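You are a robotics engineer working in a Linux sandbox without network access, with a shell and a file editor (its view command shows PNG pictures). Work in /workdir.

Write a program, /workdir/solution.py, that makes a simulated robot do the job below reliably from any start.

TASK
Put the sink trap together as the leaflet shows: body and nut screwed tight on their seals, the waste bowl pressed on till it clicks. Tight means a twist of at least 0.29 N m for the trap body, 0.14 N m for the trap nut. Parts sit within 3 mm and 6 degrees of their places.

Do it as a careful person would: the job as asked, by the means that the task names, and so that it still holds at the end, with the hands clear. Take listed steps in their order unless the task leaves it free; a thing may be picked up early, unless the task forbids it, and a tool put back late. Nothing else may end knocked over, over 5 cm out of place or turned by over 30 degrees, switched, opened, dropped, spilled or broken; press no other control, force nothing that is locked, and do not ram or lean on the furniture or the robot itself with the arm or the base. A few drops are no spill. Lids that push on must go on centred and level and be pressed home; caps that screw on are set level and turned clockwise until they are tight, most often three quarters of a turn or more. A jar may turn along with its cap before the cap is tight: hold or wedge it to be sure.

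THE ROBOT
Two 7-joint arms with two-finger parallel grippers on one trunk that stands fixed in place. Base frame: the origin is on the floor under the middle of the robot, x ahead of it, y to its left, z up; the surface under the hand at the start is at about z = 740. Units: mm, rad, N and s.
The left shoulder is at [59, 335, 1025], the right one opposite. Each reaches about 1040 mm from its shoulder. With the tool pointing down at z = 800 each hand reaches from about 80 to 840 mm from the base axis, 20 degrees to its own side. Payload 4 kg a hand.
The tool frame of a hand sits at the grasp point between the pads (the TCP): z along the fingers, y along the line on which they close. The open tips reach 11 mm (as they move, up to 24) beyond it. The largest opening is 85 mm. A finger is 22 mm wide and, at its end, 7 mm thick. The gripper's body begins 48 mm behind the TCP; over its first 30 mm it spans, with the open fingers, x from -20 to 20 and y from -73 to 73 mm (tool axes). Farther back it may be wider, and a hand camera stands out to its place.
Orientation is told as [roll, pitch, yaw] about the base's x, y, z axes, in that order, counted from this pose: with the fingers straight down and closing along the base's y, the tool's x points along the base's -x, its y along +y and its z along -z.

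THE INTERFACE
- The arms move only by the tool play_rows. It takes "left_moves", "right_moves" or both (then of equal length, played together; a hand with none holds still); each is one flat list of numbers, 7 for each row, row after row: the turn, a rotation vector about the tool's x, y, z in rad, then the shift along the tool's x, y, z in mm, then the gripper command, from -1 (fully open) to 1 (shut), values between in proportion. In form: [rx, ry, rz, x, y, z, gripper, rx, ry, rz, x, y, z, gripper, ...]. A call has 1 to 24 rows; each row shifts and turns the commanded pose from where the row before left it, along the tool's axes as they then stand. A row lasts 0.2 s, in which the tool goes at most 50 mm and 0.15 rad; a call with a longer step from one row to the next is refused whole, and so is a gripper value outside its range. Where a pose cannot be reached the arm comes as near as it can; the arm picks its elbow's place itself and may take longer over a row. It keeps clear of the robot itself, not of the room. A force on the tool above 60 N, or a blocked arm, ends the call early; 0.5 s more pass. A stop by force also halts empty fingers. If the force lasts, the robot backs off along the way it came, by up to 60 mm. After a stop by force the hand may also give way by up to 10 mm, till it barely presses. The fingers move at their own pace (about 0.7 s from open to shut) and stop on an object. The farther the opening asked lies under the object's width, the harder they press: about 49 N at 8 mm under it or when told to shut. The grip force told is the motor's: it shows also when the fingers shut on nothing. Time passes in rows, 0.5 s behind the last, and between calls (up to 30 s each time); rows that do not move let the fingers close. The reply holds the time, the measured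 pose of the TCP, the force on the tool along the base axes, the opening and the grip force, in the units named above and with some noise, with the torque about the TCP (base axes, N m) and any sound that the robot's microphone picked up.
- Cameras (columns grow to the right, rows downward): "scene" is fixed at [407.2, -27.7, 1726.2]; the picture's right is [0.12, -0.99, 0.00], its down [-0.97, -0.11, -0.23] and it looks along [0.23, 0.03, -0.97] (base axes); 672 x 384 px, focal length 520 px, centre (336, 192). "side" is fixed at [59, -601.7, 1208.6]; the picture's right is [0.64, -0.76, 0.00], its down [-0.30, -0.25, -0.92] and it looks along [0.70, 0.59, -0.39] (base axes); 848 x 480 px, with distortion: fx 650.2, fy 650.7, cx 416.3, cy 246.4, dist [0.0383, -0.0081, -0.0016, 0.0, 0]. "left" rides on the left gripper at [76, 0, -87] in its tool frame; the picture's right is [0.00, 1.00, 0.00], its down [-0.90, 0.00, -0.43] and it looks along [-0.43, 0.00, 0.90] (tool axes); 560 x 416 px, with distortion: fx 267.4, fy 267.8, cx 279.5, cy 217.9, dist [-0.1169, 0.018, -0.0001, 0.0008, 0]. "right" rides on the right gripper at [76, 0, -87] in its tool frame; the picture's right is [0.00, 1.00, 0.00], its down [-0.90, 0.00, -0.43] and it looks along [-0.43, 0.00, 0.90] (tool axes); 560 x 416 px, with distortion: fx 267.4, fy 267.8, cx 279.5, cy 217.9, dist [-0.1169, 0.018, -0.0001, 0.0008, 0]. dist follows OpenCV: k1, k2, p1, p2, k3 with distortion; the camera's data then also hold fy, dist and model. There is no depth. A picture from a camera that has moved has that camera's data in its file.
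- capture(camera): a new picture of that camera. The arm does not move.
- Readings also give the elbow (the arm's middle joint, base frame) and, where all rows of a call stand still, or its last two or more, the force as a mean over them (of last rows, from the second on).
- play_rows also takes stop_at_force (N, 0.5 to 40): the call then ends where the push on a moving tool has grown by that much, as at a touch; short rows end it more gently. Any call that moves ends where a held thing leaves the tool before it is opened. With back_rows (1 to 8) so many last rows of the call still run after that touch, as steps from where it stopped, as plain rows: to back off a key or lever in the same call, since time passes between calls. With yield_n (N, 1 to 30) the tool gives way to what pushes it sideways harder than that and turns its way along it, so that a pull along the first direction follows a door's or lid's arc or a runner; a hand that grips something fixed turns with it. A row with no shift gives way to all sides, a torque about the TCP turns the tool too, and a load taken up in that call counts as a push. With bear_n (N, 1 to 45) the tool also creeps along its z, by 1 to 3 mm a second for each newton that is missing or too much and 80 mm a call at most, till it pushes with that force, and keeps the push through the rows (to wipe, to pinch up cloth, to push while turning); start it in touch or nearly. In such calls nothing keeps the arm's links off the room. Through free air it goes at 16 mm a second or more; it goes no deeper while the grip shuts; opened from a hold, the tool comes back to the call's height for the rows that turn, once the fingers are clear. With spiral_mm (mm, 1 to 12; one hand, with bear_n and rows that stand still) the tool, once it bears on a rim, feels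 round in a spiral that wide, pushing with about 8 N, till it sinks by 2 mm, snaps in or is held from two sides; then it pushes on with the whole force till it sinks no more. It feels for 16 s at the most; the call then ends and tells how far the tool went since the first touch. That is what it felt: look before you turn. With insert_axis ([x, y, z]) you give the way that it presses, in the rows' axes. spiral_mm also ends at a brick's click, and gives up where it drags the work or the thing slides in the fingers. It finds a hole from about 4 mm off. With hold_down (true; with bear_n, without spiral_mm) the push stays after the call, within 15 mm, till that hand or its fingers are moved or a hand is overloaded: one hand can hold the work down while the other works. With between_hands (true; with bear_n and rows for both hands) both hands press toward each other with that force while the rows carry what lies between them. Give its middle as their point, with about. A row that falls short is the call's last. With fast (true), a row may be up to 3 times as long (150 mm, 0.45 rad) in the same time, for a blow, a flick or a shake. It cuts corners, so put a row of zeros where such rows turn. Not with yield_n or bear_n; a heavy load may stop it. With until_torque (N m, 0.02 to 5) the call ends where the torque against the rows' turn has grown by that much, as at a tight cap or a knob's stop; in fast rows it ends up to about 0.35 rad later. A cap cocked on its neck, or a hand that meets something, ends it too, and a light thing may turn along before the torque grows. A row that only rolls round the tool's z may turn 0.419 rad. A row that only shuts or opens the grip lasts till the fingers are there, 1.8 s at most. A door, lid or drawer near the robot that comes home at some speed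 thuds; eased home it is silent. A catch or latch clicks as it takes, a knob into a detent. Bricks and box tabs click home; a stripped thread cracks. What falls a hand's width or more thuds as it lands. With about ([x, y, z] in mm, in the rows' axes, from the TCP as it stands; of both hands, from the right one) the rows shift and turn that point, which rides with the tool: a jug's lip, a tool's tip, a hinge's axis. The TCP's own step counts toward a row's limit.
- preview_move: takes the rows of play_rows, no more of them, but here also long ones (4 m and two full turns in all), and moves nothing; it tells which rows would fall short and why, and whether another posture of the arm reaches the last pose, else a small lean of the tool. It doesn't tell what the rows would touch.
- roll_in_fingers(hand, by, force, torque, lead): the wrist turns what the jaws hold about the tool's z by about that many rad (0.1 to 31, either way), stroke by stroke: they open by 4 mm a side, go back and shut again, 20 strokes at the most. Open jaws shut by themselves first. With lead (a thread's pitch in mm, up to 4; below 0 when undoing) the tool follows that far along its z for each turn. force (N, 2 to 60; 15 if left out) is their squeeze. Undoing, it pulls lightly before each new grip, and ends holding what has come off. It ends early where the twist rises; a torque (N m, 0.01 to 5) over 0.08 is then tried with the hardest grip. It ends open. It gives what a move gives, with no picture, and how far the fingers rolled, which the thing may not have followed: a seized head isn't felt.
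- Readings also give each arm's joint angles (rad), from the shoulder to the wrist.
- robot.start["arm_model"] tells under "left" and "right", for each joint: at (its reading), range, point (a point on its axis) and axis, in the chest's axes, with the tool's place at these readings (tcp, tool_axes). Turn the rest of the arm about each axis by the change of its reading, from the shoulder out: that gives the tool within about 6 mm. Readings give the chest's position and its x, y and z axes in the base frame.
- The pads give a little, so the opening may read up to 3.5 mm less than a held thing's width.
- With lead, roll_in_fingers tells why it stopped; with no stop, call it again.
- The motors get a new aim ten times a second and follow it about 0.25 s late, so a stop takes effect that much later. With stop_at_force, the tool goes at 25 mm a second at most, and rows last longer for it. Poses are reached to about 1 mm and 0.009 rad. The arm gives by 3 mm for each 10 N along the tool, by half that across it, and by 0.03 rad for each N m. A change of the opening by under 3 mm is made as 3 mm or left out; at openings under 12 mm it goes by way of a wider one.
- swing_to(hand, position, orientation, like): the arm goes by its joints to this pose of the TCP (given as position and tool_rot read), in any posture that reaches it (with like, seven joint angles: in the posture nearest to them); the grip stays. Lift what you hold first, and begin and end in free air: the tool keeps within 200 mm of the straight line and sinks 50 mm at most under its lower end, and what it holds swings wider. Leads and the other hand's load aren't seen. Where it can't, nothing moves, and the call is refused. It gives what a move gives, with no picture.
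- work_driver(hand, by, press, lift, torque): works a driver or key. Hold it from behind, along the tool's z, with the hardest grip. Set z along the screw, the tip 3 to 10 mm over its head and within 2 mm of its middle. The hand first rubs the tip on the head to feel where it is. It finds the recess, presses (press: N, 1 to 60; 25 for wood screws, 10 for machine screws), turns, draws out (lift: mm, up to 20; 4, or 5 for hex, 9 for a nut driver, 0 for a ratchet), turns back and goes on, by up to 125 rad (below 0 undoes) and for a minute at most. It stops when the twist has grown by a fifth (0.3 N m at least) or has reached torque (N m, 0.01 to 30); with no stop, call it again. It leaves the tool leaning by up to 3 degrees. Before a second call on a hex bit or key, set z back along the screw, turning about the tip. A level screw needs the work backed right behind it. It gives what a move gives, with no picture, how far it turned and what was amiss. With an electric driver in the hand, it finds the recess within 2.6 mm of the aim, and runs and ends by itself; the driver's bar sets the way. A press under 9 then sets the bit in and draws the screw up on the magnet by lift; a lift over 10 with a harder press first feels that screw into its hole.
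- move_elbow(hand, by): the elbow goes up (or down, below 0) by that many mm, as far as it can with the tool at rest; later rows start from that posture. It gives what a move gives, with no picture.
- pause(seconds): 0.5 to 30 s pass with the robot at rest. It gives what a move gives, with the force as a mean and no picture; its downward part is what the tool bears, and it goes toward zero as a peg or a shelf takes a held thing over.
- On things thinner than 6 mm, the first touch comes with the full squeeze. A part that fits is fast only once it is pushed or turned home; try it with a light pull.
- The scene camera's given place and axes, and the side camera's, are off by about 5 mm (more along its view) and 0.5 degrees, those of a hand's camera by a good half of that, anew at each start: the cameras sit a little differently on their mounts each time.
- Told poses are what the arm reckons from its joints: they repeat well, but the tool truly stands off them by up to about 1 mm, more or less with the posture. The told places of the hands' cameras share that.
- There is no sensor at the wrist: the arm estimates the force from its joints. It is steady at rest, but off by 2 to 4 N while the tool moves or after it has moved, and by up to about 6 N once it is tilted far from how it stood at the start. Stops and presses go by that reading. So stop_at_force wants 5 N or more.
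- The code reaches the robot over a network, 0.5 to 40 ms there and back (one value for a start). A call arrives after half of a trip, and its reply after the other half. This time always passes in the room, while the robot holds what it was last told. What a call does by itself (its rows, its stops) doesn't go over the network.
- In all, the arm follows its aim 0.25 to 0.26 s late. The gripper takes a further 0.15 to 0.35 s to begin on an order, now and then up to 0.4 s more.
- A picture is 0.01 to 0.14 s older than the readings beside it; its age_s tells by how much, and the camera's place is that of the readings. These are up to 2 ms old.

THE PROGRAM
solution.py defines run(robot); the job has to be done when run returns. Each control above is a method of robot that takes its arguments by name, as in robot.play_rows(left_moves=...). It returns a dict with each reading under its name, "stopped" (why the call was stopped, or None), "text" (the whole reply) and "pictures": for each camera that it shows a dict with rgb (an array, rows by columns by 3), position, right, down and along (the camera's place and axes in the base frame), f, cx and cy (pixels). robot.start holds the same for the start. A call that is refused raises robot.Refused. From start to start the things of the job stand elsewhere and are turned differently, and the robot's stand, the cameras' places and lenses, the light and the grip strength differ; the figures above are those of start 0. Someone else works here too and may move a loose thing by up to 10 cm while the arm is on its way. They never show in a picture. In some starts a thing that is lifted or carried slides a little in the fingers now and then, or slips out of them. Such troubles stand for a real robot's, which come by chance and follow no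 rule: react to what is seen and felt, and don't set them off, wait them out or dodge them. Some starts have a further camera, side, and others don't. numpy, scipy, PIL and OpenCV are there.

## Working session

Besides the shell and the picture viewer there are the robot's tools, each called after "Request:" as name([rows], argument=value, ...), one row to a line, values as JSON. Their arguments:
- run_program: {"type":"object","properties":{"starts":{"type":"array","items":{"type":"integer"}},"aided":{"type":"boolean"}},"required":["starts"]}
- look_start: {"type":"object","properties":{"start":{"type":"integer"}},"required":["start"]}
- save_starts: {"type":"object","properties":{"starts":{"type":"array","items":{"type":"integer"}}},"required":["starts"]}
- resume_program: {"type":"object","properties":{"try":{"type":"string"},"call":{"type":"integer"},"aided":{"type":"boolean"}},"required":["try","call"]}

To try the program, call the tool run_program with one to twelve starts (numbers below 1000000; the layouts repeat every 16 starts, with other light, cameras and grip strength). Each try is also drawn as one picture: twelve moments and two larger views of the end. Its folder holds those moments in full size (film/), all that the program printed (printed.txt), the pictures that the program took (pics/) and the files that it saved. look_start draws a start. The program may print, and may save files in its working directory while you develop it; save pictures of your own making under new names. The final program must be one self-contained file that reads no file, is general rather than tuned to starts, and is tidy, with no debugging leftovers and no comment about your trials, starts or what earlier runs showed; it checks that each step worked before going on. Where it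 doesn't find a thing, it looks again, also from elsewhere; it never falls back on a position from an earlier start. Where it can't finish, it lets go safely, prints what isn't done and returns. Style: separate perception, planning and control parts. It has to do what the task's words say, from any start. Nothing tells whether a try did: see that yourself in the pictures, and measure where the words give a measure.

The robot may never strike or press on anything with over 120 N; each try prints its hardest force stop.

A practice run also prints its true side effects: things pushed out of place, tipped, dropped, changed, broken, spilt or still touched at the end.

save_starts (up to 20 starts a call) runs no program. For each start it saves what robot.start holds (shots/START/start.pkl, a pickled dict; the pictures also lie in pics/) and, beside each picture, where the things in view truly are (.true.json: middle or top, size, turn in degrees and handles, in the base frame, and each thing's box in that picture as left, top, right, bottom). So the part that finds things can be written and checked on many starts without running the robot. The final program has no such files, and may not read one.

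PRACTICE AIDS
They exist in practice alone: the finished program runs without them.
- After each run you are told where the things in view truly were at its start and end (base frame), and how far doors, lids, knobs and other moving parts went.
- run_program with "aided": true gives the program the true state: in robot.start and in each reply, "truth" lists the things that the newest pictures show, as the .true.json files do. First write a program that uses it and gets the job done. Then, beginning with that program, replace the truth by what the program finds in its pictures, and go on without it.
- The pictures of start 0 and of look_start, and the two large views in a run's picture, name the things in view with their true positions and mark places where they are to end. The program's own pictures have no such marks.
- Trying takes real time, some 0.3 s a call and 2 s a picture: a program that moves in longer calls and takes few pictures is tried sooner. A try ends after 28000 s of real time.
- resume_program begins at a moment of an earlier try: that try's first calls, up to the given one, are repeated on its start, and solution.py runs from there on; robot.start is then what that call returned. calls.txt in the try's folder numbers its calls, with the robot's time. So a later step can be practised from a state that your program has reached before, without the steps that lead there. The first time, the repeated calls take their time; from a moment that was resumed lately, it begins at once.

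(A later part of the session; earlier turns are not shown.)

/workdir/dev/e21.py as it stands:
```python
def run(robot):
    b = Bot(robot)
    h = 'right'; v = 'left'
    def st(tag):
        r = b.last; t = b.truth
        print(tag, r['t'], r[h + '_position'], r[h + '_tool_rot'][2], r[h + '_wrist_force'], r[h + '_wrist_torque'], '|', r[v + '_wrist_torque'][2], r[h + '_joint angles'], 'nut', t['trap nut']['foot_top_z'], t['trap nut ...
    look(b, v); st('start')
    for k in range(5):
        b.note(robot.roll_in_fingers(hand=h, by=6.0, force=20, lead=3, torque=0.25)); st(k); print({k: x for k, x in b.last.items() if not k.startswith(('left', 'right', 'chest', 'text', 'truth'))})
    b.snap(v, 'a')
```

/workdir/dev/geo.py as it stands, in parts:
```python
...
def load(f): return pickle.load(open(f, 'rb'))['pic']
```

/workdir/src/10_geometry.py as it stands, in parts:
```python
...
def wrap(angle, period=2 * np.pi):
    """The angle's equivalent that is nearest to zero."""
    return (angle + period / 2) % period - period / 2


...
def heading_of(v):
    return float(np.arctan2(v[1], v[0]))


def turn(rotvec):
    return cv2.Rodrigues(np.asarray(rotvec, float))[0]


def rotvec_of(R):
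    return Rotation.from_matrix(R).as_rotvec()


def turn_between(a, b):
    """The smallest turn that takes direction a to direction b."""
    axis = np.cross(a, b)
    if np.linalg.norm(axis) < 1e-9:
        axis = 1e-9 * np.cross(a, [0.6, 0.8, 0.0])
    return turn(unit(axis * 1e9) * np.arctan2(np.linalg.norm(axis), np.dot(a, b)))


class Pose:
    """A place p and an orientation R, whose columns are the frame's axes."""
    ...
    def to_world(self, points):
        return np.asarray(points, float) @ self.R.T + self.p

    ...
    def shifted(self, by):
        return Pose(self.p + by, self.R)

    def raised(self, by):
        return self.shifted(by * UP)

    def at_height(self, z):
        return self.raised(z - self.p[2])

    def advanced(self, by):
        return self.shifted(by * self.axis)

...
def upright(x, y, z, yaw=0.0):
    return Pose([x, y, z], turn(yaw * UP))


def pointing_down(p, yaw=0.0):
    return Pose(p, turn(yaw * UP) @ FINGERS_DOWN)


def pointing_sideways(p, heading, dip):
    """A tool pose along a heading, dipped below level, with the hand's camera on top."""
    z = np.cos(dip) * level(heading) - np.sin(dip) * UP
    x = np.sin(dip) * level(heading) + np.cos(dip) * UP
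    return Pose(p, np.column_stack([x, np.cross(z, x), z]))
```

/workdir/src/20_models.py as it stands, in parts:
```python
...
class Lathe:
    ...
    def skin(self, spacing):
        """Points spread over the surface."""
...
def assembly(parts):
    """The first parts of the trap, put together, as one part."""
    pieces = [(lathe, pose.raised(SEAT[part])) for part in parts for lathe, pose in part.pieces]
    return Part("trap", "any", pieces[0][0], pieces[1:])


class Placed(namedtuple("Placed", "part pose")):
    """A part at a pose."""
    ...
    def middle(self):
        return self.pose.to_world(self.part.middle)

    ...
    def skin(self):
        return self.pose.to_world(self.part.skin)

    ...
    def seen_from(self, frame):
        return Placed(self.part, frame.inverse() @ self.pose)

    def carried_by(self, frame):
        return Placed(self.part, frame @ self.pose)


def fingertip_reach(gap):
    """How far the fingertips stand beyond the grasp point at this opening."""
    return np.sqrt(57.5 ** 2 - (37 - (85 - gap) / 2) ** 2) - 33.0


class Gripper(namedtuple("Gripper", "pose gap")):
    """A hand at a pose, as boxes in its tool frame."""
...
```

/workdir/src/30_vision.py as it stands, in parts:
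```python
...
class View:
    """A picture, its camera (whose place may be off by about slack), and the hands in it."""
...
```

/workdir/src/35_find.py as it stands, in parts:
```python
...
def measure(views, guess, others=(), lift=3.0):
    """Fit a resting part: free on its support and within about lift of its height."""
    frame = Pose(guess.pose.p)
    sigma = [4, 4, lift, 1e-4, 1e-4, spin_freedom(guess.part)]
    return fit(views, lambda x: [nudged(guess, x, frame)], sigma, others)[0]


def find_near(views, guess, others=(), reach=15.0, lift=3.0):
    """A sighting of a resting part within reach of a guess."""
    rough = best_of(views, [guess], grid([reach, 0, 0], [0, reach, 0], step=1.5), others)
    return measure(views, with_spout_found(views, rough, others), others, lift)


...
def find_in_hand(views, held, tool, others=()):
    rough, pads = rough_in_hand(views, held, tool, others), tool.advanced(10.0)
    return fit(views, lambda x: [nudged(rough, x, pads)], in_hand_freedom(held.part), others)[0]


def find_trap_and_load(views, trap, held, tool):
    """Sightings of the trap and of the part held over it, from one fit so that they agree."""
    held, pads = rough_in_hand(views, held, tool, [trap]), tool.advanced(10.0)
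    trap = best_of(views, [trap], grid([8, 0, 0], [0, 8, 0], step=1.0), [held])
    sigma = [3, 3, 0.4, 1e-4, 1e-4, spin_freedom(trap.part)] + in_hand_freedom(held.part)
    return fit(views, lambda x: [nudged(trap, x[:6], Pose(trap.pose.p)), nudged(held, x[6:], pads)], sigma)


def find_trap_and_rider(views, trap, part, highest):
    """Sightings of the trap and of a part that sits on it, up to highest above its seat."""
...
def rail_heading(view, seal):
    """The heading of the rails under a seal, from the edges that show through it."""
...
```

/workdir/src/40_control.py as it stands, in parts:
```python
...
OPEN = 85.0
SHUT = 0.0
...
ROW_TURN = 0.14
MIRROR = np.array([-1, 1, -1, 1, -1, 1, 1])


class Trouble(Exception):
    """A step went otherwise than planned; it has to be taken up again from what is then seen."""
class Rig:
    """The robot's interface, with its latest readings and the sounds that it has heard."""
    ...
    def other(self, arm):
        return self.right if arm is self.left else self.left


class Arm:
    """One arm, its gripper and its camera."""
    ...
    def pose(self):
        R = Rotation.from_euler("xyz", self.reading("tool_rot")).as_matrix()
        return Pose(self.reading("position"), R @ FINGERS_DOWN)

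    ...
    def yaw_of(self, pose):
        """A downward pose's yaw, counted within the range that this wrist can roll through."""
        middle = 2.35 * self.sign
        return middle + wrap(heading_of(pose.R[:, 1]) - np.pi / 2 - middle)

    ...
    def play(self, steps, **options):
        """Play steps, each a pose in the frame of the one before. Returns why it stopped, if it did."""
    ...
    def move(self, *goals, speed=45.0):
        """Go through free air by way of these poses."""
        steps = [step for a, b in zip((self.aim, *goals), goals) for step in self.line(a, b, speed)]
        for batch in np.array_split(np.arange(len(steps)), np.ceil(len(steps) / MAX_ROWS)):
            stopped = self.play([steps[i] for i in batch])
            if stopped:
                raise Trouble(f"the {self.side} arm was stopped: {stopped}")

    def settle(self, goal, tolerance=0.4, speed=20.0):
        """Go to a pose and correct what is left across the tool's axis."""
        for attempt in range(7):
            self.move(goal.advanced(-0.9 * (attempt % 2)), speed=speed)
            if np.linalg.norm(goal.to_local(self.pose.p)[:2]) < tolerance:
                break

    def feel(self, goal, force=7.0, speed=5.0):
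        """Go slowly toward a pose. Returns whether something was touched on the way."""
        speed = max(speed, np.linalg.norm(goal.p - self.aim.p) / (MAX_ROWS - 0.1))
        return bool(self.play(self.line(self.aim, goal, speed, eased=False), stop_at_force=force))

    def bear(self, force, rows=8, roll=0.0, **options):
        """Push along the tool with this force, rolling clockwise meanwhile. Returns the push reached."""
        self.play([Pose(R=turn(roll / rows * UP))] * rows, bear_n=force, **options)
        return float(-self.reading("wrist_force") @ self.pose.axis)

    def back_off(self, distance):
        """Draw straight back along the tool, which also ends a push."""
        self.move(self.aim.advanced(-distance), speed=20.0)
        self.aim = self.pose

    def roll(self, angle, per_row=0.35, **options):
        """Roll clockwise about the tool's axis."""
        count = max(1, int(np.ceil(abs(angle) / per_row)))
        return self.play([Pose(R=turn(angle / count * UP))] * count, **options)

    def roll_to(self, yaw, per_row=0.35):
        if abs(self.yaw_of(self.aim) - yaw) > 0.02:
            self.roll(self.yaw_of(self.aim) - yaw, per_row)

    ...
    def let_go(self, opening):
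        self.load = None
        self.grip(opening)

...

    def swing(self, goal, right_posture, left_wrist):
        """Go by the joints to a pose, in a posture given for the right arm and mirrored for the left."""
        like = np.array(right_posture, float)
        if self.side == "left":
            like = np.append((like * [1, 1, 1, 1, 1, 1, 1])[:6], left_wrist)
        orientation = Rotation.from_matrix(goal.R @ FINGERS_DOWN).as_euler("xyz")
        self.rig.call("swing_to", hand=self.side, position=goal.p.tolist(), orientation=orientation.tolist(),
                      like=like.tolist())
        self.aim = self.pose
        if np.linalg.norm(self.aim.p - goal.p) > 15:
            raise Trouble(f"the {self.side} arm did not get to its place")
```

```bash
cd /workdir; python3 - <<'EOF'
s = open('src/40_control.py').read()
s = s.replace('MIRROR = np.array([-1, 1, -1, 1, -1, 1, 1])\n', '')
a = s.index('    def swing('); b = s.index('        orientation = Rotation')
s = s[:a] + '''    def swing(self, goal, posture):
        """Go by the joints to a pose, in the posture nearest to the given one."""
''' + s[b:]
s = s.replace('like=like.tolist())', 'like=list(posture))')
open('src/40_control.py', 'w').write(s)
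EOF
cat > src/50_plan.py <<'EOF'

# ======================================================================================
# Planning: grasps and routes
# ======================================================================================

WORK_SPOT = np.array([420.0, 0.0, TABLE])
HOVER_HEIGHT = TABLE + 150.0
CARRY_HEIGHT = TRAY_RAILS + 10.0

# width: across the jaws; squeeze: the opening asked; tips: the fingertips' height over the part's foot.
Grip = namedtuple("Grip", "width squeeze tips")
GRIPS = {CUP: Grip(58.3, SHUT, 20.0), CUP_SEAL: Grip(57.7, 57.3, -6.0), BODY: Grip(40.0, SHUT, 58.5),
         PIPE: Grip(32.0, SHUT, 68.0), PIPE_SEAL: Grip(39.0, 38.6, -6.2), NUT: Grip(50.0, SHUT, 6.0),
         BOWL: Grip(57.6, SHUT, 25.0), STRAINER: Grip(58.9, SHUT, 9.0), STOPPER: Grip(14.0, SHUT, 16.0)}


def approach_gap(part):
    return GRIPS[part].width + (10.0 if part in SEALS else 18.0)


def clearance(bodies, obstacles):
    """The least distance from hands and parts to a list of other hands and parts."""
    centre = np.mean([body.pose.p for body in bodies], axis=0)
    points = np.concatenate([np.zeros((0, 3))] + [thing.skin for thing in obstacles])
    points = points[np.linalg.norm((points - centre)[:, :2], axis=1) < 150]
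    return min(body.clearance(points) for body in bodies)


def grasp_pose(placed, yaw):
    """The tool pose that takes a standing part, with the fingertips clear of what it stands on."""
    grip, foot = GRIPS[placed.part], placed.pose.p[2]
    floor = TABLE if foot < TABLE + 2.5 else TRAY_FLOOR
    tips = max(foot + grip.tips, floor + 0.9)
    return pointing_down(placed.pose.at_height(tips + fingertip_reach(grip.width)).p, yaw)


def plan_grasp(placed, yaws, obstacles):
    """The grasp with the least yaw among those that leave room round the hand."""
    def merit(yaw):
        grasp = grasp_pose(placed, yaw)
        room = min(clearance([Gripper(grasp.raised(z), approach_gap(placed.part))], obstacles) for z in (0, 30))
        return min(room, 12.0) - 1.5 * abs(yaw)

    return grasp_pose(placed, max(yaws, key=merit))


def plan_route(arm, goal, lowest, obstacles, margin=10.0):
    """Poses that lead to a goal, no higher than the things on the way make necessary.

    The way is a staircase over the straight line, starting at the height lowest; it ends with
    a step down where the goal lies lower.
    """
    start = arm.aim
    yaws = arm.yaw_of(start), arm.yaw_of(goal)
    count = 2 + int(np.linalg.norm((goal.p - start.p)[:2]) / 15)

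    def room(pose):
        return clearance([Gripper(pose, arm.gap)] + ([arm.load.carried_by(pose)] if arm.load else []), obstacles)

    def on_line(share, z):
        blend = rotvec_of(turn((yaws[0] - yaws[1]) * UP) @ goal.R @ start.R.T)
        R = turn(share * (yaws[1] - yaws[0]) * UP) @ turn(share * blend) @ start.R
        return Pose(start.p + share * (goal.p - start.p), R).at_height(z)

    height = max(lowest, start.p[2])
    margin = min(margin, room(goal) - 1, room(on_line(0, height)) - 1)
    shares, corners = np.linspace(0, 1, count), [on_line(0, height)]
    for before, share in zip(shares, shares[1:]):
        if room(on_line(share, height)) >= margin:
            continue
        if goal.p[2] > height and np.linalg.norm((on_line(share, 0).p - goal.p)[:2]) < 130:
            needed = goal.p[2]
        else:
            needed = height
        rest = shares[(shares >= share) & (shares <= share + 6 / count)]
        while min(room(on_line(s, needed)) for s in rest) < margin and needed < TABLE + 330:
            needed += 15.0
        corners += [on_line(before, height), on_line(before, needed)]
        height = needed
    corners += [on_line(1, height), goal]
    previous = [start, *corners]
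    return [b for a, b in zip(previous, corners) if np.linalg.norm(a.p - b.p) > 1.0] or [goal]


def tool_for(load, foot, tool):
    """The tool pose, near a given one, that brings a held part's foot to a point with the part upright."""
    R = turn_between(tool.R @ load.pose.axis, UP) @ tool.R
    return Pose(foot - R @ load.pose.p, R)


def watch_pose(arm, trap):
    """Where a hand stands to see the trap from its own side."""
    return pointing_sideways(trap.pose.p + [0, 115 * arm.sign, 90], -arm.sign * np.pi / 2, 0.15)


def cup_vice_pose(arm, trap):
    return pointing_sideways(trap.pose.p + 24.5 * UP, -arm.sign * np.pi / 2, np.radians(27)).advanced(-5)


def barrel_vice_pose(arm, trap):
    return pointing_sideways(trap.pose.p + 77 * UP, -arm.sign * np.pi / 2, 0.05).advanced(-8)

EOF
cat > src/60_job.py <<'EOF'

# ======================================================================================
# The job
# ======================================================================================

DOWN_POSTURE = (-0.3, 0.5, -0.8, 1.55, 0.37, 1.25, 2.55)
SIDE_POSTURE = (-0.85, 1.05, -0.7, 2.05, -0.82, 0.9, 2.6)
SEARCH_ORDER = (CUP_SEAL, PIPE_SEAL, NUT, BODY, CUP, BOWL, PIPE, STRAINER, STOPPER)
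SEARCH_BOUNDS = (340.0, 860.0, -520.0, 520.0)
SURVEY_PLACES = ((600, 200, 1000), (560, 330, 980), (660, 110, 970), (480, 130, 1000))
SEEN = 0.45
BODY_TWIST = 0.29
NUT_TWIST = 0.14


class Bench:
    """What is known about the parts: where the loose ones lie, and the trap as far as it stands."""

    def __init__(self, rig):
        self.rig = rig
        self.loose = {}
        self.fitted = ()
        self.base = Pose(WORK_SPOT)

    @property
    def trap(self):
        return Placed(assembly(self.fitted), self.base)

    def things(self, without=None):
        loose = [placed for part, placed in self.loose.items() if part is not without]
        return loose + ([self.trap] if self.fitted else [])

    def obstacles(self, arm, without=None):
        return self.things(without) + [self.rig.other(arm).gripper]

    def note_trap(self, placed):
        self.base = upright(*placed.pose.p[:2], TABLE, heading_of(placed.pose.R[:, 0]))

    def add(self, part):
        self.loose.pop(part, None)
        if part not in self.fitted:
            self.fitted += (part,)

    def search(self, views, parts):
        """Look for loose parts in pictures and note those that are found."""
        for part in (part for part in SEARCH_ORDER if part in parts):
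            self.loose.pop(part, None)
            foot = TRAY_RAILS if part in SEALS else TABLE if part is CUP else TRAY_FLOOR
            sightings = search(views, Placed(part, upright(0, 0, foot)), SEARCH_BOUNDS, self.things())
            if sightings and sightings[0].score > SEEN:
                self.loose[part] = sightings[0].placed

    def locate(self, view, part, reach):
        """Measure a loose part near its last place. Returns whether it was there."""
        others = self.things(part)
        sighting = find_near([view], self.loose[part], others, reach)
        if sighting.score < SEEN:
            return False
        placed = sighting.placed
        if view.slack < 1:
            levels = (TABLE, TRAY_FLOOR, TRAY_RAILS) if part in SEALS else (TABLE, TRAY_FLOOR)
            drop = min((z - placed.pose.p[2] for z in levels), key=abs)
            ray = placed.middle - view.camera.p
            placed = measure([view], Placed(part, placed.pose.shifted(ray * drop / ray[2])), others, 0.3).placed
        self.loose[part] = placed
        return True


class Job:
    """The leaflet's steps, each with its checks."""

    def __init__(self, robot):
        self.rig = Rig(robot)
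        self.left, self.right = self.rig.arms
        self.bench = Bench(self.rig)
        self.vice = None

    # ---------------------------------------------------------------- moving about

    def go_home(self, arm):
        """Bring an empty hand to its resting pose, pointing down in a known posture."""
        if not arm.points_down:
            arm.move(self.far_watch_pose(arm))
        elif arm.pose.p[2] < 980:
            self.travel(arm, pointing_down([450, 250 * arm.sign, 1000], arm.yaw_of(arm.aim)))
        arm.swing(pointing_down([480, 250 * arm.sign, 1000]), DOWN_POSTURE)

    def far_watch_pose(self, arm):
        return pointing_sideways([420, 240 * arm.sign, 980], -arm.sign * np.pi / 2, 0.3)

    def go_watch(self, arm):
        """Bring an empty hand to where its camera sees the trap from the side."""
        if arm.points_down:
            self.travel(arm, pointing_down([450, 250 * arm.sign, 1000], arm.yaw_of(arm.aim)))
            arm.swing(self.far_watch_pose(arm), SIDE_POSTURE)
        if arm.gap < OPEN - 3:
            arm.grip(OPEN)
        goal = watch_pose(arm, self.bench.trap)
        if np.linalg.norm(goal.p - arm.aim.p) > 8:
            arm.move(goal)

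    def travel(self, arm, goal):
        """Take a downward hand to a pose: empty well above the parts, loaded low over the table."""
        if arm.load:
            lowest = arm.pose.p[2] + CARRY_HEIGHT - arm.held.skin[:, 2].min()
            speed, margin = (20.0 if arm.load.part in SEALS else 35.0), 10.0
        else:
            lowest, speed, margin = min(HOVER_HEIGHT, goal.p[2]), 45.0, 20.0
        arm.move(*plan_route(arm, goal, lowest, self.bench.obstacles(arm), margin), speed=speed)

    def side_views(self, arm):
        """Pictures from a working hand and from the hand that watches it."""
        return [arm.look(), self.rig.other(arm).look(slack=1.0)]

    # ---------------------------------------------------------------- loose parts

    def survey(self, arms, parts):
        """Look over the table, from more places if need be, until the parts are found."""
        views = []
        for x, y, z in SURVEY_PLACES:
            for arm in arms:
                self.travel(arm, pointing_down([x, y * arm.sign, z]))
                views.append(arm.look(slack=1.0))
            self.bench.search(views, parts)
            parts = [part for part in parts if part not in self.bench.loose]
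            if not parts:
                return

    def hover_over(self, arm, part):
        """Bring the hand over a loose part and see it there. Returns the picture."""
        for _ in range(4):
            if part not in self.bench.loose:
                self.survey([arm], [part])
            if part not in self.bench.loose:
                break
            self.travel(arm, pointing_down(self.bench.loose[part].pose.at_height(HOVER_HEIGHT).p))
            view = arm.look()
            if self.bench.locate(view, part, reach=20):
                return view
            self.bench.search([view], [part])
        raise Trouble(f"the {part.name} was not found")

    def pick(self, arm, part):
        """Take a loose part and lift it just clear."""
        bench = self.bench
        arm.grip(approach_gap(part))
        view = self.hover_over(arm, part)
        yaws = arm.sign * np.arange(-0.4, 2.8, 0.2)
        if part in SEALS and bench.loose[part].pose.p[2] > TRAY_RAILS - 3:
            across = wrap(rail_heading(view, bench.loose[part]), np.pi)
            yaws = [across if across * arm.sign > -0.55 else across + np.pi * arm.sign]
        grasp = plan_grasp(bench.loose[part], yaws, bench.obstacles(arm, part))
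        yaw, rise = arm.yaw_of(grasp), max(part.height - GRIPS[part].tips + 12, 30)

        arm.move(grasp.at_height(arm.aim.p[2]))
        if arm.feel(grasp.raised(rise), force=10.0):
            raise Trouble(f"something stands in the way to the {part.name}")
        if not bench.locate(arm.look(), part, reach=8):
            raise Trouble(f"the {part.name} is no longer where it was")
        grasp = grasp_pose(bench.loose[part], yaw)
        arm.settle(grasp.raised(rise), tolerance=0.8)
        if arm.feel(grasp) and arm.pose.p[2] > grasp.p[2] + 1.5:
            raise Trouble(f"the fingers came down on the {part.name}")
        arm.settle(grasp, tolerance=0.7)
        self.close_on(arm, part)

        placed = bench.loose.pop(part).seen_from(arm.pose)
        arm.load = Placed(part, placed.pose.shifted([0, -placed.pose.p[1], 0]))
        arm.move(arm.aim.raised(max(12.0, CARRY_HEIGHT - arm.held.pose.p[2])), speed=10.0)
        self.check_load(arm)

    def close_on(self, arm, part):
        """Shut the jaws on a part; on a seal, only just enough to hold it round."""
        grip = GRIPS[part]
        for _ in range(4):
            error = arm.grip(grip.squeeze) - grip.width
            if abs(error) < (0.35 if part in SEALS else 2.5):
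                return
            if part not in SEALS:
                break
            arm.grip(grip.width + 6)
        raise Trouble(f"the jaws did not shut on the {part.name} as they should")

    def check_load(self, arm):
        """See where the held part sits in the fingers."""
        sighting = find_in_hand([arm.look()], arm.held, arm.pose, self.bench.things())
        if sighting.score < SEEN - 0.1:
            raise Trouble(f"the {arm.load.part.name} is not in the fingers")
        arm.load = sighting.placed.seen_from(arm.pose)

    def put_down(self, arm, spot):
        """Stand the held part on the table."""
        part = arm.load.part
        goal = tool_for(arm.load, spot, pointing_down(spot))
        self.travel(arm, goal.raised(22))
        self.check_load(arm)
        goal = tool_for(arm.load, spot, arm.aim)
        arm.move(goal.raised(8))
        arm.feel(goal.raised(-3), speed=2.0)
        self.bench.loose[part] = Placed(part, upright(*arm.held.pose.p[:2], TABLE))
        arm.let_go(approach_gap(part))
        arm.back_off(45)

    # ---------------------------------------------------------------- work on the trap

    def sight_trap(self, views, reach=12.0):
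        sighting = find_near(views, self.bench.trap, reach=reach, lift=0.4)
        if sighting.score < SEEN - 0.1:
            raise Trouble("the trap is not where it was")
        self.bench.note_trap(sighting.placed)

    def sight_rider(self, views, part, highest):
        """How a part sits on the trap: its pose, and its middle's height over its seat."""
        trap, rider = find_trap_and_rider(views, self.bench.trap, part, highest)
        if trap.score < SEEN - 0.1:
            raise Trouble("the trap is not where it was")
        self.bench.note_trap(trap.placed)
        if rider.score < SEEN - 0.1:
            raise Trouble(f"the {part.name} is not on the trap")
        above = rider.placed.middle[2] - part.middle[2] - trap.placed.pose.p[2] - SEAT[part]
        return rider.placed, above

    def line_up(self, arm):
        """Bring the held part onto the trap's axis, just over its top."""
        bench, part = self.bench, arm.load.part

        def over(height):
            top = bench.trap.part.height + height + max(0.0, -GRIPS[part].tips - 4)
            return tool_for(arm.load, bench.base.p + top * UP, pointing_down(WORK_SPOT))

        self.travel(arm, over(16))
        for attempt in range(4):
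            trap, held = find_trap_and_load(self.side_views(arm), bench.trap, arm.held, arm.pose)
            if held.score < SEEN - 0.1:
                raise Trouble(f"the {part.name} is not in the fingers")
            if trap.score < SEEN - 0.15:
                raise Trouble("the trap is not where it was")
            bench.note_trap(trap.placed)
            arm.load = held.placed.seen_from(arm.pose)
            off = np.linalg.norm((held.placed.pose.p - bench.base.p)[:2])
            if attempt > 0 and off < 0.4:
                return
            arm.settle(over(4), tolerance=0.35)
            if attempt > 0 and off < 0.9:
                return

    def lower_onto(self, arm, height, force=8.0):
        """Lower the held part along the trap's axis until its foot is at a height over the table."""
        goal = arm.aim.raised(TABLE + height - arm.held.pose.p[2])
        if arm.feel(goal.raised(-2.0), speed=2.0):
            arm.bear(force)
        if arm.pose.p[2] > goal.p[2] + 3:
            arm.bear(force + 4, rows=10, spiral_mm=3)
        if arm.pose.p[2] > goal.p[2] + 3:
            raise Trouble(f"the {arm.load.part.name} does not go into its place")

    def bring(self, arm, part):
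        self.pick(arm, part)
        self.line_up(arm)

    def let_go_and_rise(self, arm, part, rise=30.0):
        arm.let_go(approach_gap(part))
        arm.back_off(rise)

    def push_down(self, arm, gap, yaw, start, end, force):
        """Push with the fingertips, a gap apart round the trap's axis, from one height to another."""
        reach = fingertip_reach(gap)
        arm.grip(gap)
        arm.roll_to(yaw)
        arm.settle(pointing_down(self.bench.base.p + (start + reach) * UP, yaw), tolerance=0.35)
        arm.feel(arm.aim.raised(end - start), force=force, speed=2.0)

    # ---------------------------------------------------------------- the steps

    def get_ready(self):
        for arm in self.rig.arms:
            arm.grip(OPEN)
            self.go_home(arm)
        self.survey(self.rig.arms, PARTS)
        for arm in self.rig.arms:
            self.travel(arm, pointing_down([480, 250 * arm.sign, 1000]))

    def set_out_cup(self):
        """Step 1: stand the cup in the open, where both hands get at it."""
        if CUP not in self.bench.loose:
            self.survey(self.rig.arms, [CUP])
        if CUP not in self.bench.loose:
            raise Trouble("the trap cup was not found")
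        arm = self.left if self.bench.loose[CUP].pose.p[1] > 0 else self.right
        self.pick(arm, CUP)
        self.put_down(arm, WORK_SPOT)
        for arm in (arm, self.rig.other(arm)):
            self.calibrate_camera(arm)
            self.go_home(arm)
        self.bench.note_trap(self.bench.loose[CUP])
        self.bench.add(CUP)

    def calibrate_camera(self, arm):
        arm.mounting = None
        arm.grip(OPEN)
        self.hover_over(arm, CUP)
        cup, views = self.bench.loose[CUP], []
        for ahead, height, yaw in ((70, 95, 0.0), (0, 90, 0.0), (0, 90, 1.5), (0, 90, 3.0)):
            arm.roll_to(arm.sign * yaw)
            arm.move(pointing_down(cup.pose.at_height(TABLE + height).p + [ahead, 0, 0], arm.sign * yaw))
            views.append(arm.look())
        arm.roll_to(0.0)
        mounting, score = calibrate(views, Placed(CUP, cup.pose.at_height(TABLE)))
        if score < SEEN:
            raise Trouble("the cup did not stay put while the camera was checked against it")
        arm.mounting = mounting

    def fit_cup_seal(self):
        """Step 2: the red seal goes over the cup's neck, down to its shoulder."""
        arm = self.left
        self.go_watch(self.right)
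        self.bring(arm, CUP_SEAL)
        arm.feel(arm.aim.raised(TABLE + SEAT[CUP_SEAL] + 8 - arm.held.pose.p[2]), speed=1.5)
        self.let_go_and_rise(arm, CUP_SEAL, 35)
        self.seat_seal(arm, CUP_SEAL, gap=51.0, force=12.0)

    def seat_seal(self, arm, seal, gap, force):
        """Push a seal down its neck with the fingertips until it lies level on its seat."""
        top = self.bench.trap.part.height
        for _ in range(5):
            placed, above = self.sight_rider(self.side_views(arm), seal, top - SEAT[seal] + 6)
            if above < 1.3 and placed.pose.tilt < 0.05:
                self.bench.add(seal)
                return
            yaw = 0.0
            if placed.pose.tilt > 0.05:
                yaw = arm.sign * ((arm.sign * (heading_of(placed.pose.axis) - np.pi / 2) + 0.4) % np.pi - 0.4)
            start = max(placed.skin[:, 2].max() - TABLE, top) + 4
            self.push_down(arm, gap, yaw, start, SEAT[seal] + seal.height - 0.5, force)
            if arm.pose.p[2] - fingertip_reach(gap) > TABLE + SEAT[seal] + seal.height + 1:
                arm.bear(force, rows=15)
            arm.back_off(6)
            arm.grip(gap + 12)
            arm.move(arm.aim.at_height(TABLE + top + 45))
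        raise Trouble(f"the {seal.name} does not go down to its seat")

    def fit_body(self):
        """Step 3: the body is set on the cup's thread and screwed down on the seal."""
        arm = self.left
        self.go_watch(self.right)
        self.bring(arm, BODY)
        self.lower_onto(arm, SEAT[BODY] + 9)
        arm.bear(12, rows=4, roll=0.45)
        self.let_go_and_rise(arm, BODY, 24)
        self.screw_body_down(arm)

    def screw_body_down(self, arm):
        last = np.inf
        for _ in range(12):
            arm.roll_to(4.2)
            body, above = self.sight_rider(self.side_views(arm), BODY, 14)
            if above < 0.9 or (above < 2.5 and last - above < 0.4):
                self.bench.note_trap(Placed(BODY, Pose(self.bench.base.p, body.pose.R)))
                self.bench.add(BODY)
                return
            last = above
            self.turn_by_neck(arm, TABLE + SEAT[BODY] + above, 3.6, push=15.0)
        raise Trouble("the trap body does not screw down")

    def take_neck(self, arm, foot):
        """Grip the body's neck from above, at the hand's present yaw."""
        grasp = grasp_pose(Placed(BODY, self.bench.base.at_height(foot)), arm.yaw_of(arm.aim))
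        arm.settle(grasp.raised(22), tolerance=0.8)
        if arm.feel(grasp) and arm.pose.p[2] > grasp.p[2] + 3:
            raise Trouble("the fingers came down on the trap body")
        arm.settle(grasp, tolerance=0.6)
        self.close_on(arm, BODY)

    def turn_by_neck(self, arm, foot, angle, push):
        """One clockwise stroke on the body's neck; the push keeps the cup from turning along."""
        self.take_neck(arm, foot)
        if push:
            arm.bear(push, rows=int(np.ceil(angle / 0.2)), roll=angle)
        else:
            arm.roll(angle, per_row=0.2)
        self.let_go_and_rise(arm, BODY, 24)

    def point_spout(self, arm, heading):
        """Turn the whole trap clockwise on the table until its spout has about this heading."""
        for _ in range(4):
            angle = (heading_of(self.bench.base.R[:, 0]) - heading + 0.35) % (2 * np.pi) - 0.35
            if angle < 0.35:
                return
            arm.roll_to(4.2)
            self.sight_trap(self.side_views(arm))
            self.turn_by_neck(arm, TABLE + SEAT[BODY], min(angle, 3.6), push=0)
            self.sight_trap(self.side_views(arm))
        raise Trouble("the trap does not turn")

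    def close_vice(self, arm, goal, width):
        """Take hold of the trap from the side."""
        arm.move(goal.advanced(-70))
        if arm.feel(goal, force=9.0) and np.linalg.norm(arm.pose.p - goal.p) > 3:
            raise Trouble("the holding hand does not get round the trap")
        arm.settle(goal, tolerance=0.6)
        self.vice = arm
        if abs(arm.grip(SHUT) - width) > 3:
            raise Trouble("the holding hand did not shut on the trap")

    def open_vice(self):
        arm, self.vice = self.vice, None
        arm.grip(OPEN)
        arm.back_off(70)
        self.go_watch(arm)

    def tighten(self, arm, wanted, reach):
        """Twist what the hand grips against the holding hand. Returns the greatest twist measured."""
        def twist():
            return (arm.twist() - self.vice.twist()) / 2

        rest = [Pose()] * 3
        arm.play(rest)
        idle, start, peak, stalled = twist(), arm.yaw_of(arm.pose), 0.0, 0
        while peak < wanted and stalled < 5 and start - arm.yaw_of(arm.pose) < reach:
            arm.play([Pose(R=turn((0.015 if peak > 0.12 else 0.035) * UP))] + rest)
            now = twist() - idle
            stalled = stalled + 1 if 0.25 < peak and now < peak + 0.02 else 0
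            peak = max(peak, now)
        return peak

    def tighten_body(self):
        """Step 3, finished: the body is twisted tight while the other hand holds the cup."""
        arm, bench = self.left, self.bench
        self.go_watch(self.right)
        self.point_spout(arm, np.radians(115))
        arm.roll_to(4.9)
        self.sight_trap(self.side_views(arm))
        self.take_neck(arm, TABLE + SEAT[BODY])
        self.sight_trap([self.right.look()])
        self.close_vice(self.right, cup_vice_pose(self.right, bench.trap), GRIPS[CUP].width)
        twist = self.tighten(arm, BODY_TWIST + 0.25, reach=0.7)
        print(f"trap body: twist of {twist:.2f} N m")
        arm.grip(approach_gap(BODY))
        self.open_vice()
        arm.back_off(24)
        self.sight_trap(self.side_views(arm))
        if twist < BODY_TWIST + 0.1:
            raise Trouble("the trap body is not tight yet")
        self.point_spout(arm, np.radians(-90))
        arm.roll_to(0.0)
        self.go_home(arm)

    def fit_pipe(self):
        """Step 4: the dip pipe slides into the body, black band up."""
        arm = self.left
        self.go_watch(self.right)
        self.bring(arm, PIPE)
        self.lower_onto(arm, SEAT[PIPE])
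        self.let_go_and_rise(arm, PIPE, 45)
        self.confirm(arm, PIPE)

    def confirm(self, arm, part):
        placed, above = self.sight_rider(self.side_views(arm), part, 20)
        if abs(above) > 2 or placed.pose.tilt > 0.07:
            raise Trouble(f"the {part.name} is not in its place")
        self.bench.add(part)

    def fit_pipe_seal(self):
        """Step 5: the blue seal is pushed down the pipe onto the body's neck."""
        arm = self.left
        self.go_watch(self.right)
        self.bring(arm, PIPE_SEAL)
        arm.feel(arm.aim.raised(TABLE + self.bench.trap.part.height - 5 - arm.held.pose.p[2]), speed=1.5)
        self.let_go_and_rise(arm, PIPE_SEAL, 30)
        self.seat_seal(arm, PIPE_SEAL, gap=33.5, force=24.0)

    def hold_barrel(self):
        """The left hand holds the body for the remaining steps."""
        if self.vice is self.left:
            return
        if not self.right.points_down:
            self.go_home(self.right)
        self.go_watch(self.left)
        self.sight_trap([self.left.look()], reach=20)
        self.close_vice(self.left, barrel_vice_pose(self.left, self.bench.trap), 52.0)

    def fit_nut(self):
        """Step 6: the nut goes over the pipe and is screwed tight on the blue seal."""
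        arm = self.right
        self.hold_barrel()
        self.bring(arm, NUT)
        self.lower_onto(arm, SEAT[NUT] + 8.5)
        arm.load = None
        for _ in range(5):
            reply = self.rig.call("roll_in_fingers", hand=arm.side, by=7.0, force=20, lead=3, torque=0.2)
            arm.aim, arm.opening = arm.pose, arm.gap
            if reply["stopped"] and self.sight_rider([self.left.look()], NUT, 12)[1] < 1.2:
                break
        arm.roll_to(max(arm.yaw_of(arm.aim), -4.4), per_row=0.15)
        self.close_on(arm, NUT)
        twist = self.tighten(arm, NUT_TWIST + 0.25, reach=0.7)
        print(f"trap nut: twist of {twist:.2f} N m")
        self.let_go_and_rise(arm, NUT, 95)
        arm.roll_to(0.0)
        if twist < NUT_TWIST + 0.12:
            raise Trouble("the trap nut is not tight yet")
        self.confirm(arm, NUT)
        self.go_home(arm)

    def fit_bowl(self):
        """Step 7: the waste bowl is set on the pipe and pressed until it clicks."""
        arm = self.right
        self.hold_barrel()
        self.bring(arm, BOWL)
        heard = len(self.rig.sounds)
        self.lower_onto(arm, SEAT[BOWL] + 1)
        self.let_go_and_rise(arm, BOWL, 26)

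        def clicked():
            return any("snap" in sound or "click" in sound for sound in self.rig.sounds[heard:])

        if not clicked():
            top = SEAT[BOWL] + BOWL.height
            self.push_down(arm, 45.0, 0.0, top + 8, top - 2, force=7.0)
            for force in (16, 24, 32, 39, 45):
                arm.bear(force)
                if clicked():
                    break
            arm.back_off(45)
        if not clicked():
            raise Trouble("the waste bowl did not click")
        self.confirm(arm, BOWL)

    def fit_strainer(self):
        """Step 8: the strainer is laid into the bowl."""
        arm = self.right
        self.hold_barrel()
        self.bring(arm, STRAINER)
        self.lower_onto(arm, SEAT[STRAINER], force=10.0)
        self.let_go_and_rise(arm, STRAINER, 40)
        self.confirm(arm, STRAINER)

    def fit_stopper(self):
        """Step 9: the stopper is pushed into the strainer."""
        arm = self.right
        self.hold_barrel()
        self.bring(arm, STOPPER)
        self.lower_onto(arm, SEAT[STOPPER], force=22.0)
        arm.let_go(24.0)
        arm.back_off(45)
        self.confirm(arm, STOPPER)

    def stand_clear(self):
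        self.travel(self.right, pointing_down([450, -250, 1030]))
        self.open_vice()

    def steps(self):
        return [self.get_ready, self.set_out_cup, self.fit_cup_seal, self.fit_body, self.tighten_body, self.fit_pipe,
                self.fit_pipe_seal, self.fit_nut, self.fit_bowl, self.fit_strainer, self.fit_stopper,
                self.stand_clear]


def run(robot):
    job = Job(robot)
    for step in job.steps():
        try:
            step()
        except Trouble as trouble:
            print(f"Not done: {step.__name__}: {trouble}")
            return
    print("The trap is put together.")
EOF
cat > dev/hook.py <<'EOF'


# ------------------------------------------------------------------ development only
import pickle, time, traceback
np.set_printoptions(suppress=True, linewidth=220, precision=1)
class DEV:
    truth = {}; n = 0; job = None; rig = None; fresh = set(); start_at = START_AT; stop_after = STOP_AFTER; pics = 0
def _t(): return f"[{DEV.n:3d} {DEV.rig.readings['t']:6.1f}]"
_call = Rig.call
def call(self, control, **kw):
    DEV.rig = self; DEV.n += 1
    reply = _call(self, control, **kw)
    for t in reply.get('truth') or []: DEV.truth[t['name']] = t
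    extra = ' | '.join(l for l in reply.get('text', '').split('\n') if l and not l.startswith(('t:', 'left_', 'right_', 'chest', 'stopped', 'left joints', 'right joints', 'truth', 'picture')))
    if control != 'capture':
        h = kw.get('hand') or ('left' if 'left_moves' in kw else 'right')
        opts = {k: v for k, v in kw.items() if not k.endswith('moves') and k not in ('hand', 'position', 'orientation', 'like')}
        line = f"{_t()} {control[:4]} {h[0]} n{len(kw.get(h + '_moves', [])) // 7} {opts or ''} {reply[h + '_position']} {reply[h + '_tool_rot']} F{reply[h + '_wrist_force']} T{reply[h + '_wrist_torque'][2]} g{reply[h + '_finger_gap']} {(reply['stopped'] or '')[:110]} {extra[:160]}"
        open('moves.txt', 'a').write(line + ' j' + str(reply[h + '_joint angles']) + '\n')
        if 'heard' in extra or (reply['stopped'] and 'as much as was asked' not in reply['stopped']): print('   !', line)
    return reply
Rig.call = call
_look = Arm.look
def look(self, slack=0.1):
    v = _look(self, slack); DEV.pics += 1; v.tag = f'{DEV.n:03d}{self.side[0]}'
    pickle.dump(dict(rgb=cv2.imencode('.png', np.clip(v.raw, 0, 255).astype(np.uint8))[1], camera=(v.camera.p, v.camera.R), hands=[(g.pose.p, g.pose.R, g.gap) for g in v.hands], slack=v.slack, focal=v.focal, centre=v.centre, dist=v.distortion, truth=dict(DEV.truth)), open(f'v{v.tag}.pkl', 'wb'))
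    return v
Arm.look = look
_vinit = View.__init__
def vinit(self, picture, *a, **k): _vinit(self, picture, *a, **k); self.raw = picture['rgb']
View.__init__ = vinit
def _err(pl):
    name = pl.part.name if pl.part.name != 'trap' else 'trap cup'
    t = DEV.truth.get(name)
    if not t: return ''
    c = np.array(t['centre'], float); mid = pl.middle if pl.part.name != 'trap' else pl.pose.p + [0, 0, 27]
    if name == 'trap body': mid = pl.pose.to_world([13.5, 0, 37])
    return f"err{mid - c} tt{t['tilt']}"
def _show(s): return f"{s.placed.part.name.split()[-1]} {s.score:.2f} {s.placed.pose.p} tilt{np.degrees(s.placed.pose.tilt):.1f}" + (f" sp{np.degrees(heading_of(s.placed.pose.R[:, 0])):.0f}" if s.placed.part.has_spout else '') + ' ' + _err(s.placed)
def _pl(p): return (p.part.name if p.part.name != 'trap' else [q.name for q in DEV.job.bench.fitted], p.pose.p, p.pose.R)
def _wrap(name):
    f = globals()[name]
    def g(views, *a, **k):
        t0 = time.time(); r = f(views, *a, **k)
        S = [r] if isinstance(r, Sighting) else list(r)
        if name == 'search': S = S[:2]
        tags = [getattr(v, 'tag', '?') for v in views]
        print(f"{_t()}   {name[-9:]} {','.join(tags)} {time.time() - t0:.1f}s: " + ' || '.join(_show(s) for s in S))
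        pickle.dump((name, tags, [(_pl(s.placed), s.score) for s in S]), open('fits.pkl', 'ab'))
        return r
    globals()[name] = g
for _n in WRAPPED: _wrap(_n)
_cal = calibrate
def calibrate(views, cup):
    r = _cal(views, cup); print(_t(), '  calibrate', r[0][:3].round(2).tolist(), np.degrees(r[0][3:]).round(2).tolist(), round(r[1], 2)); return r
_jinit = Job.__init__
def jinit(self, robot):
    _jinit(self, robot); DEV.job = self; DEV.rig = self.rig
    for t in robot.start.get('truth') or []: DEV.truth[t['name']] = t
    if STATE:
        st = pickle.loads(STATE); by = {p.name: p for p in PARTS}
        self.bench.loose = {by[n]: Placed(by[n], Pose(*q)) for n, q in st['loose'].items()}; self.bench.fitted = tuple(by[n] for n in st['fitted']); self.bench.base = Pose(*st['base'])
        for a, m in zip(self.rig.arms, st['mount']): a.mounting = m
        self.vice = {None: None, 'left': self.left, 'right': self.right}[st['vice']]; DEV.n = st['n']
        for k, v in st.get('extra', {}).items(): setattr(self, k, v)
Job.__init__ = jinit
_steps = Job.steps
def steps(self):
    out = []
    for s in _steps(self):
        def f(s=s):
            b = self.bench
            if not (STATE and not DEV.fresh): self.rig.call('pause', seconds=0.5)
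            DEV.fresh.add(1)
            pickle.dump(dict(loose={p.name: (q.pose.p, q.pose.R) for p, q in b.loose.items()}, fitted=[p.name for p in b.fitted], base=(b.base.p, b.base.R), mount=[a.mounting for a in self.rig.arms], vice=self.vice and self.vice.side, n=DEV.n), open(f'state_{s.__name__}_{DEV.n}.pkl', 'wb'))
            print(f'{_t()} ===== {s.__name__}', flush=True)
            try: s()
            except Trouble as t: print(_t(), 'TROUBLE', t); raise
            if s.__name__ == DEV.stop_after: raise SystemExit
        f.__name__ = s.__name__; f.__doc__ = s.__doc__; out.append(f)
    names = [f.__name__ for f in out]
    return out[names.index(DEV.start_at):] if DEV.start_at else out
Job.steps = steps
_run = run
def run(robot):
    t0 = time.time()
    try: _run(robot)
    except SystemExit: pass
    except Exception: traceback.print_exc(); print(traceback.format_exc())
    print('real', round(time.time() - t0), 'cpu', round(time.process_time()), 'pics', DEV.pics)
    for n in [p.name for p in PARTS]:
        t = DEV.truth.get(n)
        if t: print('  T', n, t['centre'], t['foot_top_z'], 'tilt', t['tilt'], end=';')
EOF
cat > dev/build.py <<'EOF'
"""build.py [final] | [dev [state file] [stop=step]]"""
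import sys, glob, os, re
src = ''.join(open(f).read() for f in sorted(glob.glob('/workdir/src/[0-9]*.py')))
args = sys.argv[1:]
if args and args[0] == 'dev':
    state = next((a for a in args if a.endswith('.pkl')), None); stop = next((a[5:] for a in args if a.startswith('stop=')), None)
    start = re.match(r'state_(.*)_\d+\.pkl', os.path.basename(state)).group(1) if state else None
    wrapped = [n for n in re.findall(r'^def (find_\w+|search)\(views', src, re.M)]
    src += f"\nSTART_AT = {start!r}; STOP_AFTER = {stop!r}; STATE = {open(state, 'rb').read() if state else None!r}; WRAPPED = {wrapped!r}\n" + open('/workdir/dev/hook.py').read()
    for a in args:
        if a.endswith('.py'): src += open(a).read()
open('/workdir/solution.py', 'w').write(src)
compile(src, 'solution.py', 'exec')
EOF
python3 dev/build.py dev && python3 -c "
import solution"
```

```text
(no output)
```

Request:
run_program(starts=[5], aided=true)

```text
start 5: the program ran to its end; ended at 348 s after 247 calls; force stops 0; side effects: none; picture: runs/031_start5/film.png
truly, at the start (base frame, mm): trap cup middle [596.0, -35.0, 767.0], turned -6.0 degrees; cup seal middle [600.0, 167.0, 754.0], turned -86.0 degrees; dip pipe middle [700.0, 161.0, 794.0], turned -86.0 degrees; pipe seal middle [592.0, 263.0, 755.0], turned -86.0 degrees; waste strainer middle [687.0, -201.0, 752.0], turned -90.0 degrees; waste stopper middle [590.0, -295.0, 760.0], turned -90.0 degrees; trap body middle [685.0, 255.0, 781.0], turned -86.0 degrees; trap nut middle [591.0, -199.0, 755.0], turned -90.0 degrees; waste bowl middle [686.0, -293.0, 765.0], turned -90.0 degrees; parts tray middle [639.0, -247.0, 746.0], turned -90.0 degrees; parts tray middle [644.0, 219.0, 746.0], turned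 -86.0 degrees
truly, at the end (base frame, mm): trap cup middle [437.0, -8.0, 767.0], turned 126.0 degrees; cup seal middle [437.0, -7.0, 779.0], turned 46.0 degrees; dip pipe middle [700.0, 161.0, 794.0], turned -86.0 degrees; pipe seal middle [592.0, 263.0, 755.0], turned -86.0 degrees; waste strainer middle [687.0, -201.0, 752.0], turned -90.0 degrees; waste stopper middle [590.0, -295.0, 760.0], turned -90.0 degrees; trap body middle [441.0, 5.0, 818.0], turned 73.0 degrees; trap nut middle [591.0, -199.0, 755.0], turned -90.0 degrees; waste bowl middle [686.0, -293.0, 765.0], turned -90.0 degrees; parts tray middle [639.0, -247.0, 746.0], turned -90.0 degrees; parts tray middle [644.0, 219.0, 746.0], turned -86.0 degrees
.1 sp-86 err[ 0.7  0.1 -0. ] tt0
[115  148.3]   _and_load 114l,115r 0.3s: trap 0.82 [423.2   0.8 739.8] tilt0.0 err[ 0.2  0.8 -0.2] tt0 || body 0.63 [423.3   1.  797.7] tilt0.5 sp-85 err[0.3 0.2 0.6] tt0
[122  158.7]   and_rider 121l,122r 0.8s: trap 0.79 [424.4  -0.2 739.7] tilt0.0 err[ 0.4 -0.2 -0.3] tt0 || body 0.67 [424.3  -0.1 789.6] tilt0.0 sp-112 err[ 0.3  0.3 -0.4] tt0
[132  177.0]   and_rider 131l,132r 0.8s: trap 0.75 [426.4  -2.1 739.8] tilt0.0 err[ 0.4 -0.1 -0.2] tt0 || body 0.69 [426.3  -2.2 788.2] tilt0.1 sp43 err[0.2 0.1 0.2] tt0
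[142  195.6]   and_rider 141l,142r 0.8s: trap 0.74 [429.9  -3.5 739.9] tilt0.0 err[ 0.9  0.5 -0.1] tt0 || body 0.70 [429.8  -3.6 786.7] tilt0.1 sp-163 err[ 0.8  0.4 -0.3] tt0
[152  214.2]   and_rider 151l,152r 0.8s: trap 0.79 [430.9  -4.3 739.7] tilt0.0 err[-0.1 -0.3 -0.3] tt0 || body 0.70 [430.7  -4.5 784.7] tilt0.2 sp-9 err[ 0.1  0.5 -0.3] tt0
[163  233.6]   and_rider 162l,163r 0.9s: trap 0.77 [433.1  -5.8 739.7] tilt0.0 err[ 0.1  0.2 -0.3] tt0 || body 0.67 [433.   -6.  783.4] tilt0.2 sp144 err[-0.  -0.   0.4] tt0
[173  251.7]   and_rider 172l,173r 0.8s: trap 0.70 [435.2  -6.8 739.9] tilt0.0 err[-0.8  0.2 -0.1] tt0 || body 0.67 [435.   -6.1 780.9] tilt0.3 sp-62 err[-0.5  1.  -1.1] tt0
[174  253.6] ===== tighten_body
[177  254.5]   find_near 176l,177r 1.2s: trap 0.69 [435.5  -7.2 740. ] tilt0.0 sp-62 err[-0.5 -0.2  0. ] tt0
[186  266.8]   find_near 185l,186r 1.2s: trap 0.71 [436.2  -7.8 740. ] tilt0.0 sp114 err[ 0.2  0.2 -0. ] tt0
[189  272.3]   find_near 188l,189r 1.3s: trap 0.72 [436.4  -7.9 740.1] tilt0.0 sp114 err[0.4 0.1 0.1] tt0
[194  278.4]   find_near 194r 0.6s: trap 0.74 [437.   -9.5 740.2] tilt0.0 sp90 err[-0.  -1.5  0.2] tt0
trap body: twist of 0.24 N m
[247  348.0]   find_near 246l,247r 1.2s: trap 0.72 [437.   -7.8 739.9] tilt0.0 sp72 err[ 0.   0.2 -0.1] tt0
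[247  348.0] TROUBLE the trap body is not tight yet
Not done: tighten_body: the trap body is not tight yet
real 465 cpu 24 pics 53
  T trap cup [437.0, -8.0, 767.0] [740.0, 794.0] tilt 0;  T cup seal [437.0, -7.0, 779.0] [776.0, 781.0] tilt 0;  T trap body [441.0, 5.0, 818.0] [781.0, 855.0] tilt 0;  T dip pipe [700.0, 161.0, 794.0] [744.0, 844.0] tilt 0;  T pipe seal [592.0, 263.0, 755.0] [752.0, 758.0] tilt 0;  T trap nut [591.0, -199.0, 755.0] [744.0, 766.0] tilt 0;  T waste bowl [686.0, -293.0, 765.0] [744.0, 786.0] tilt 0;  T waste strainer [687.0, -201.0, 752.0] [744.0, 761.0] tilt 0;  T waste stopper [590.0, -295.0, 760.0] [744.0, 776.0] tilt 0;
```

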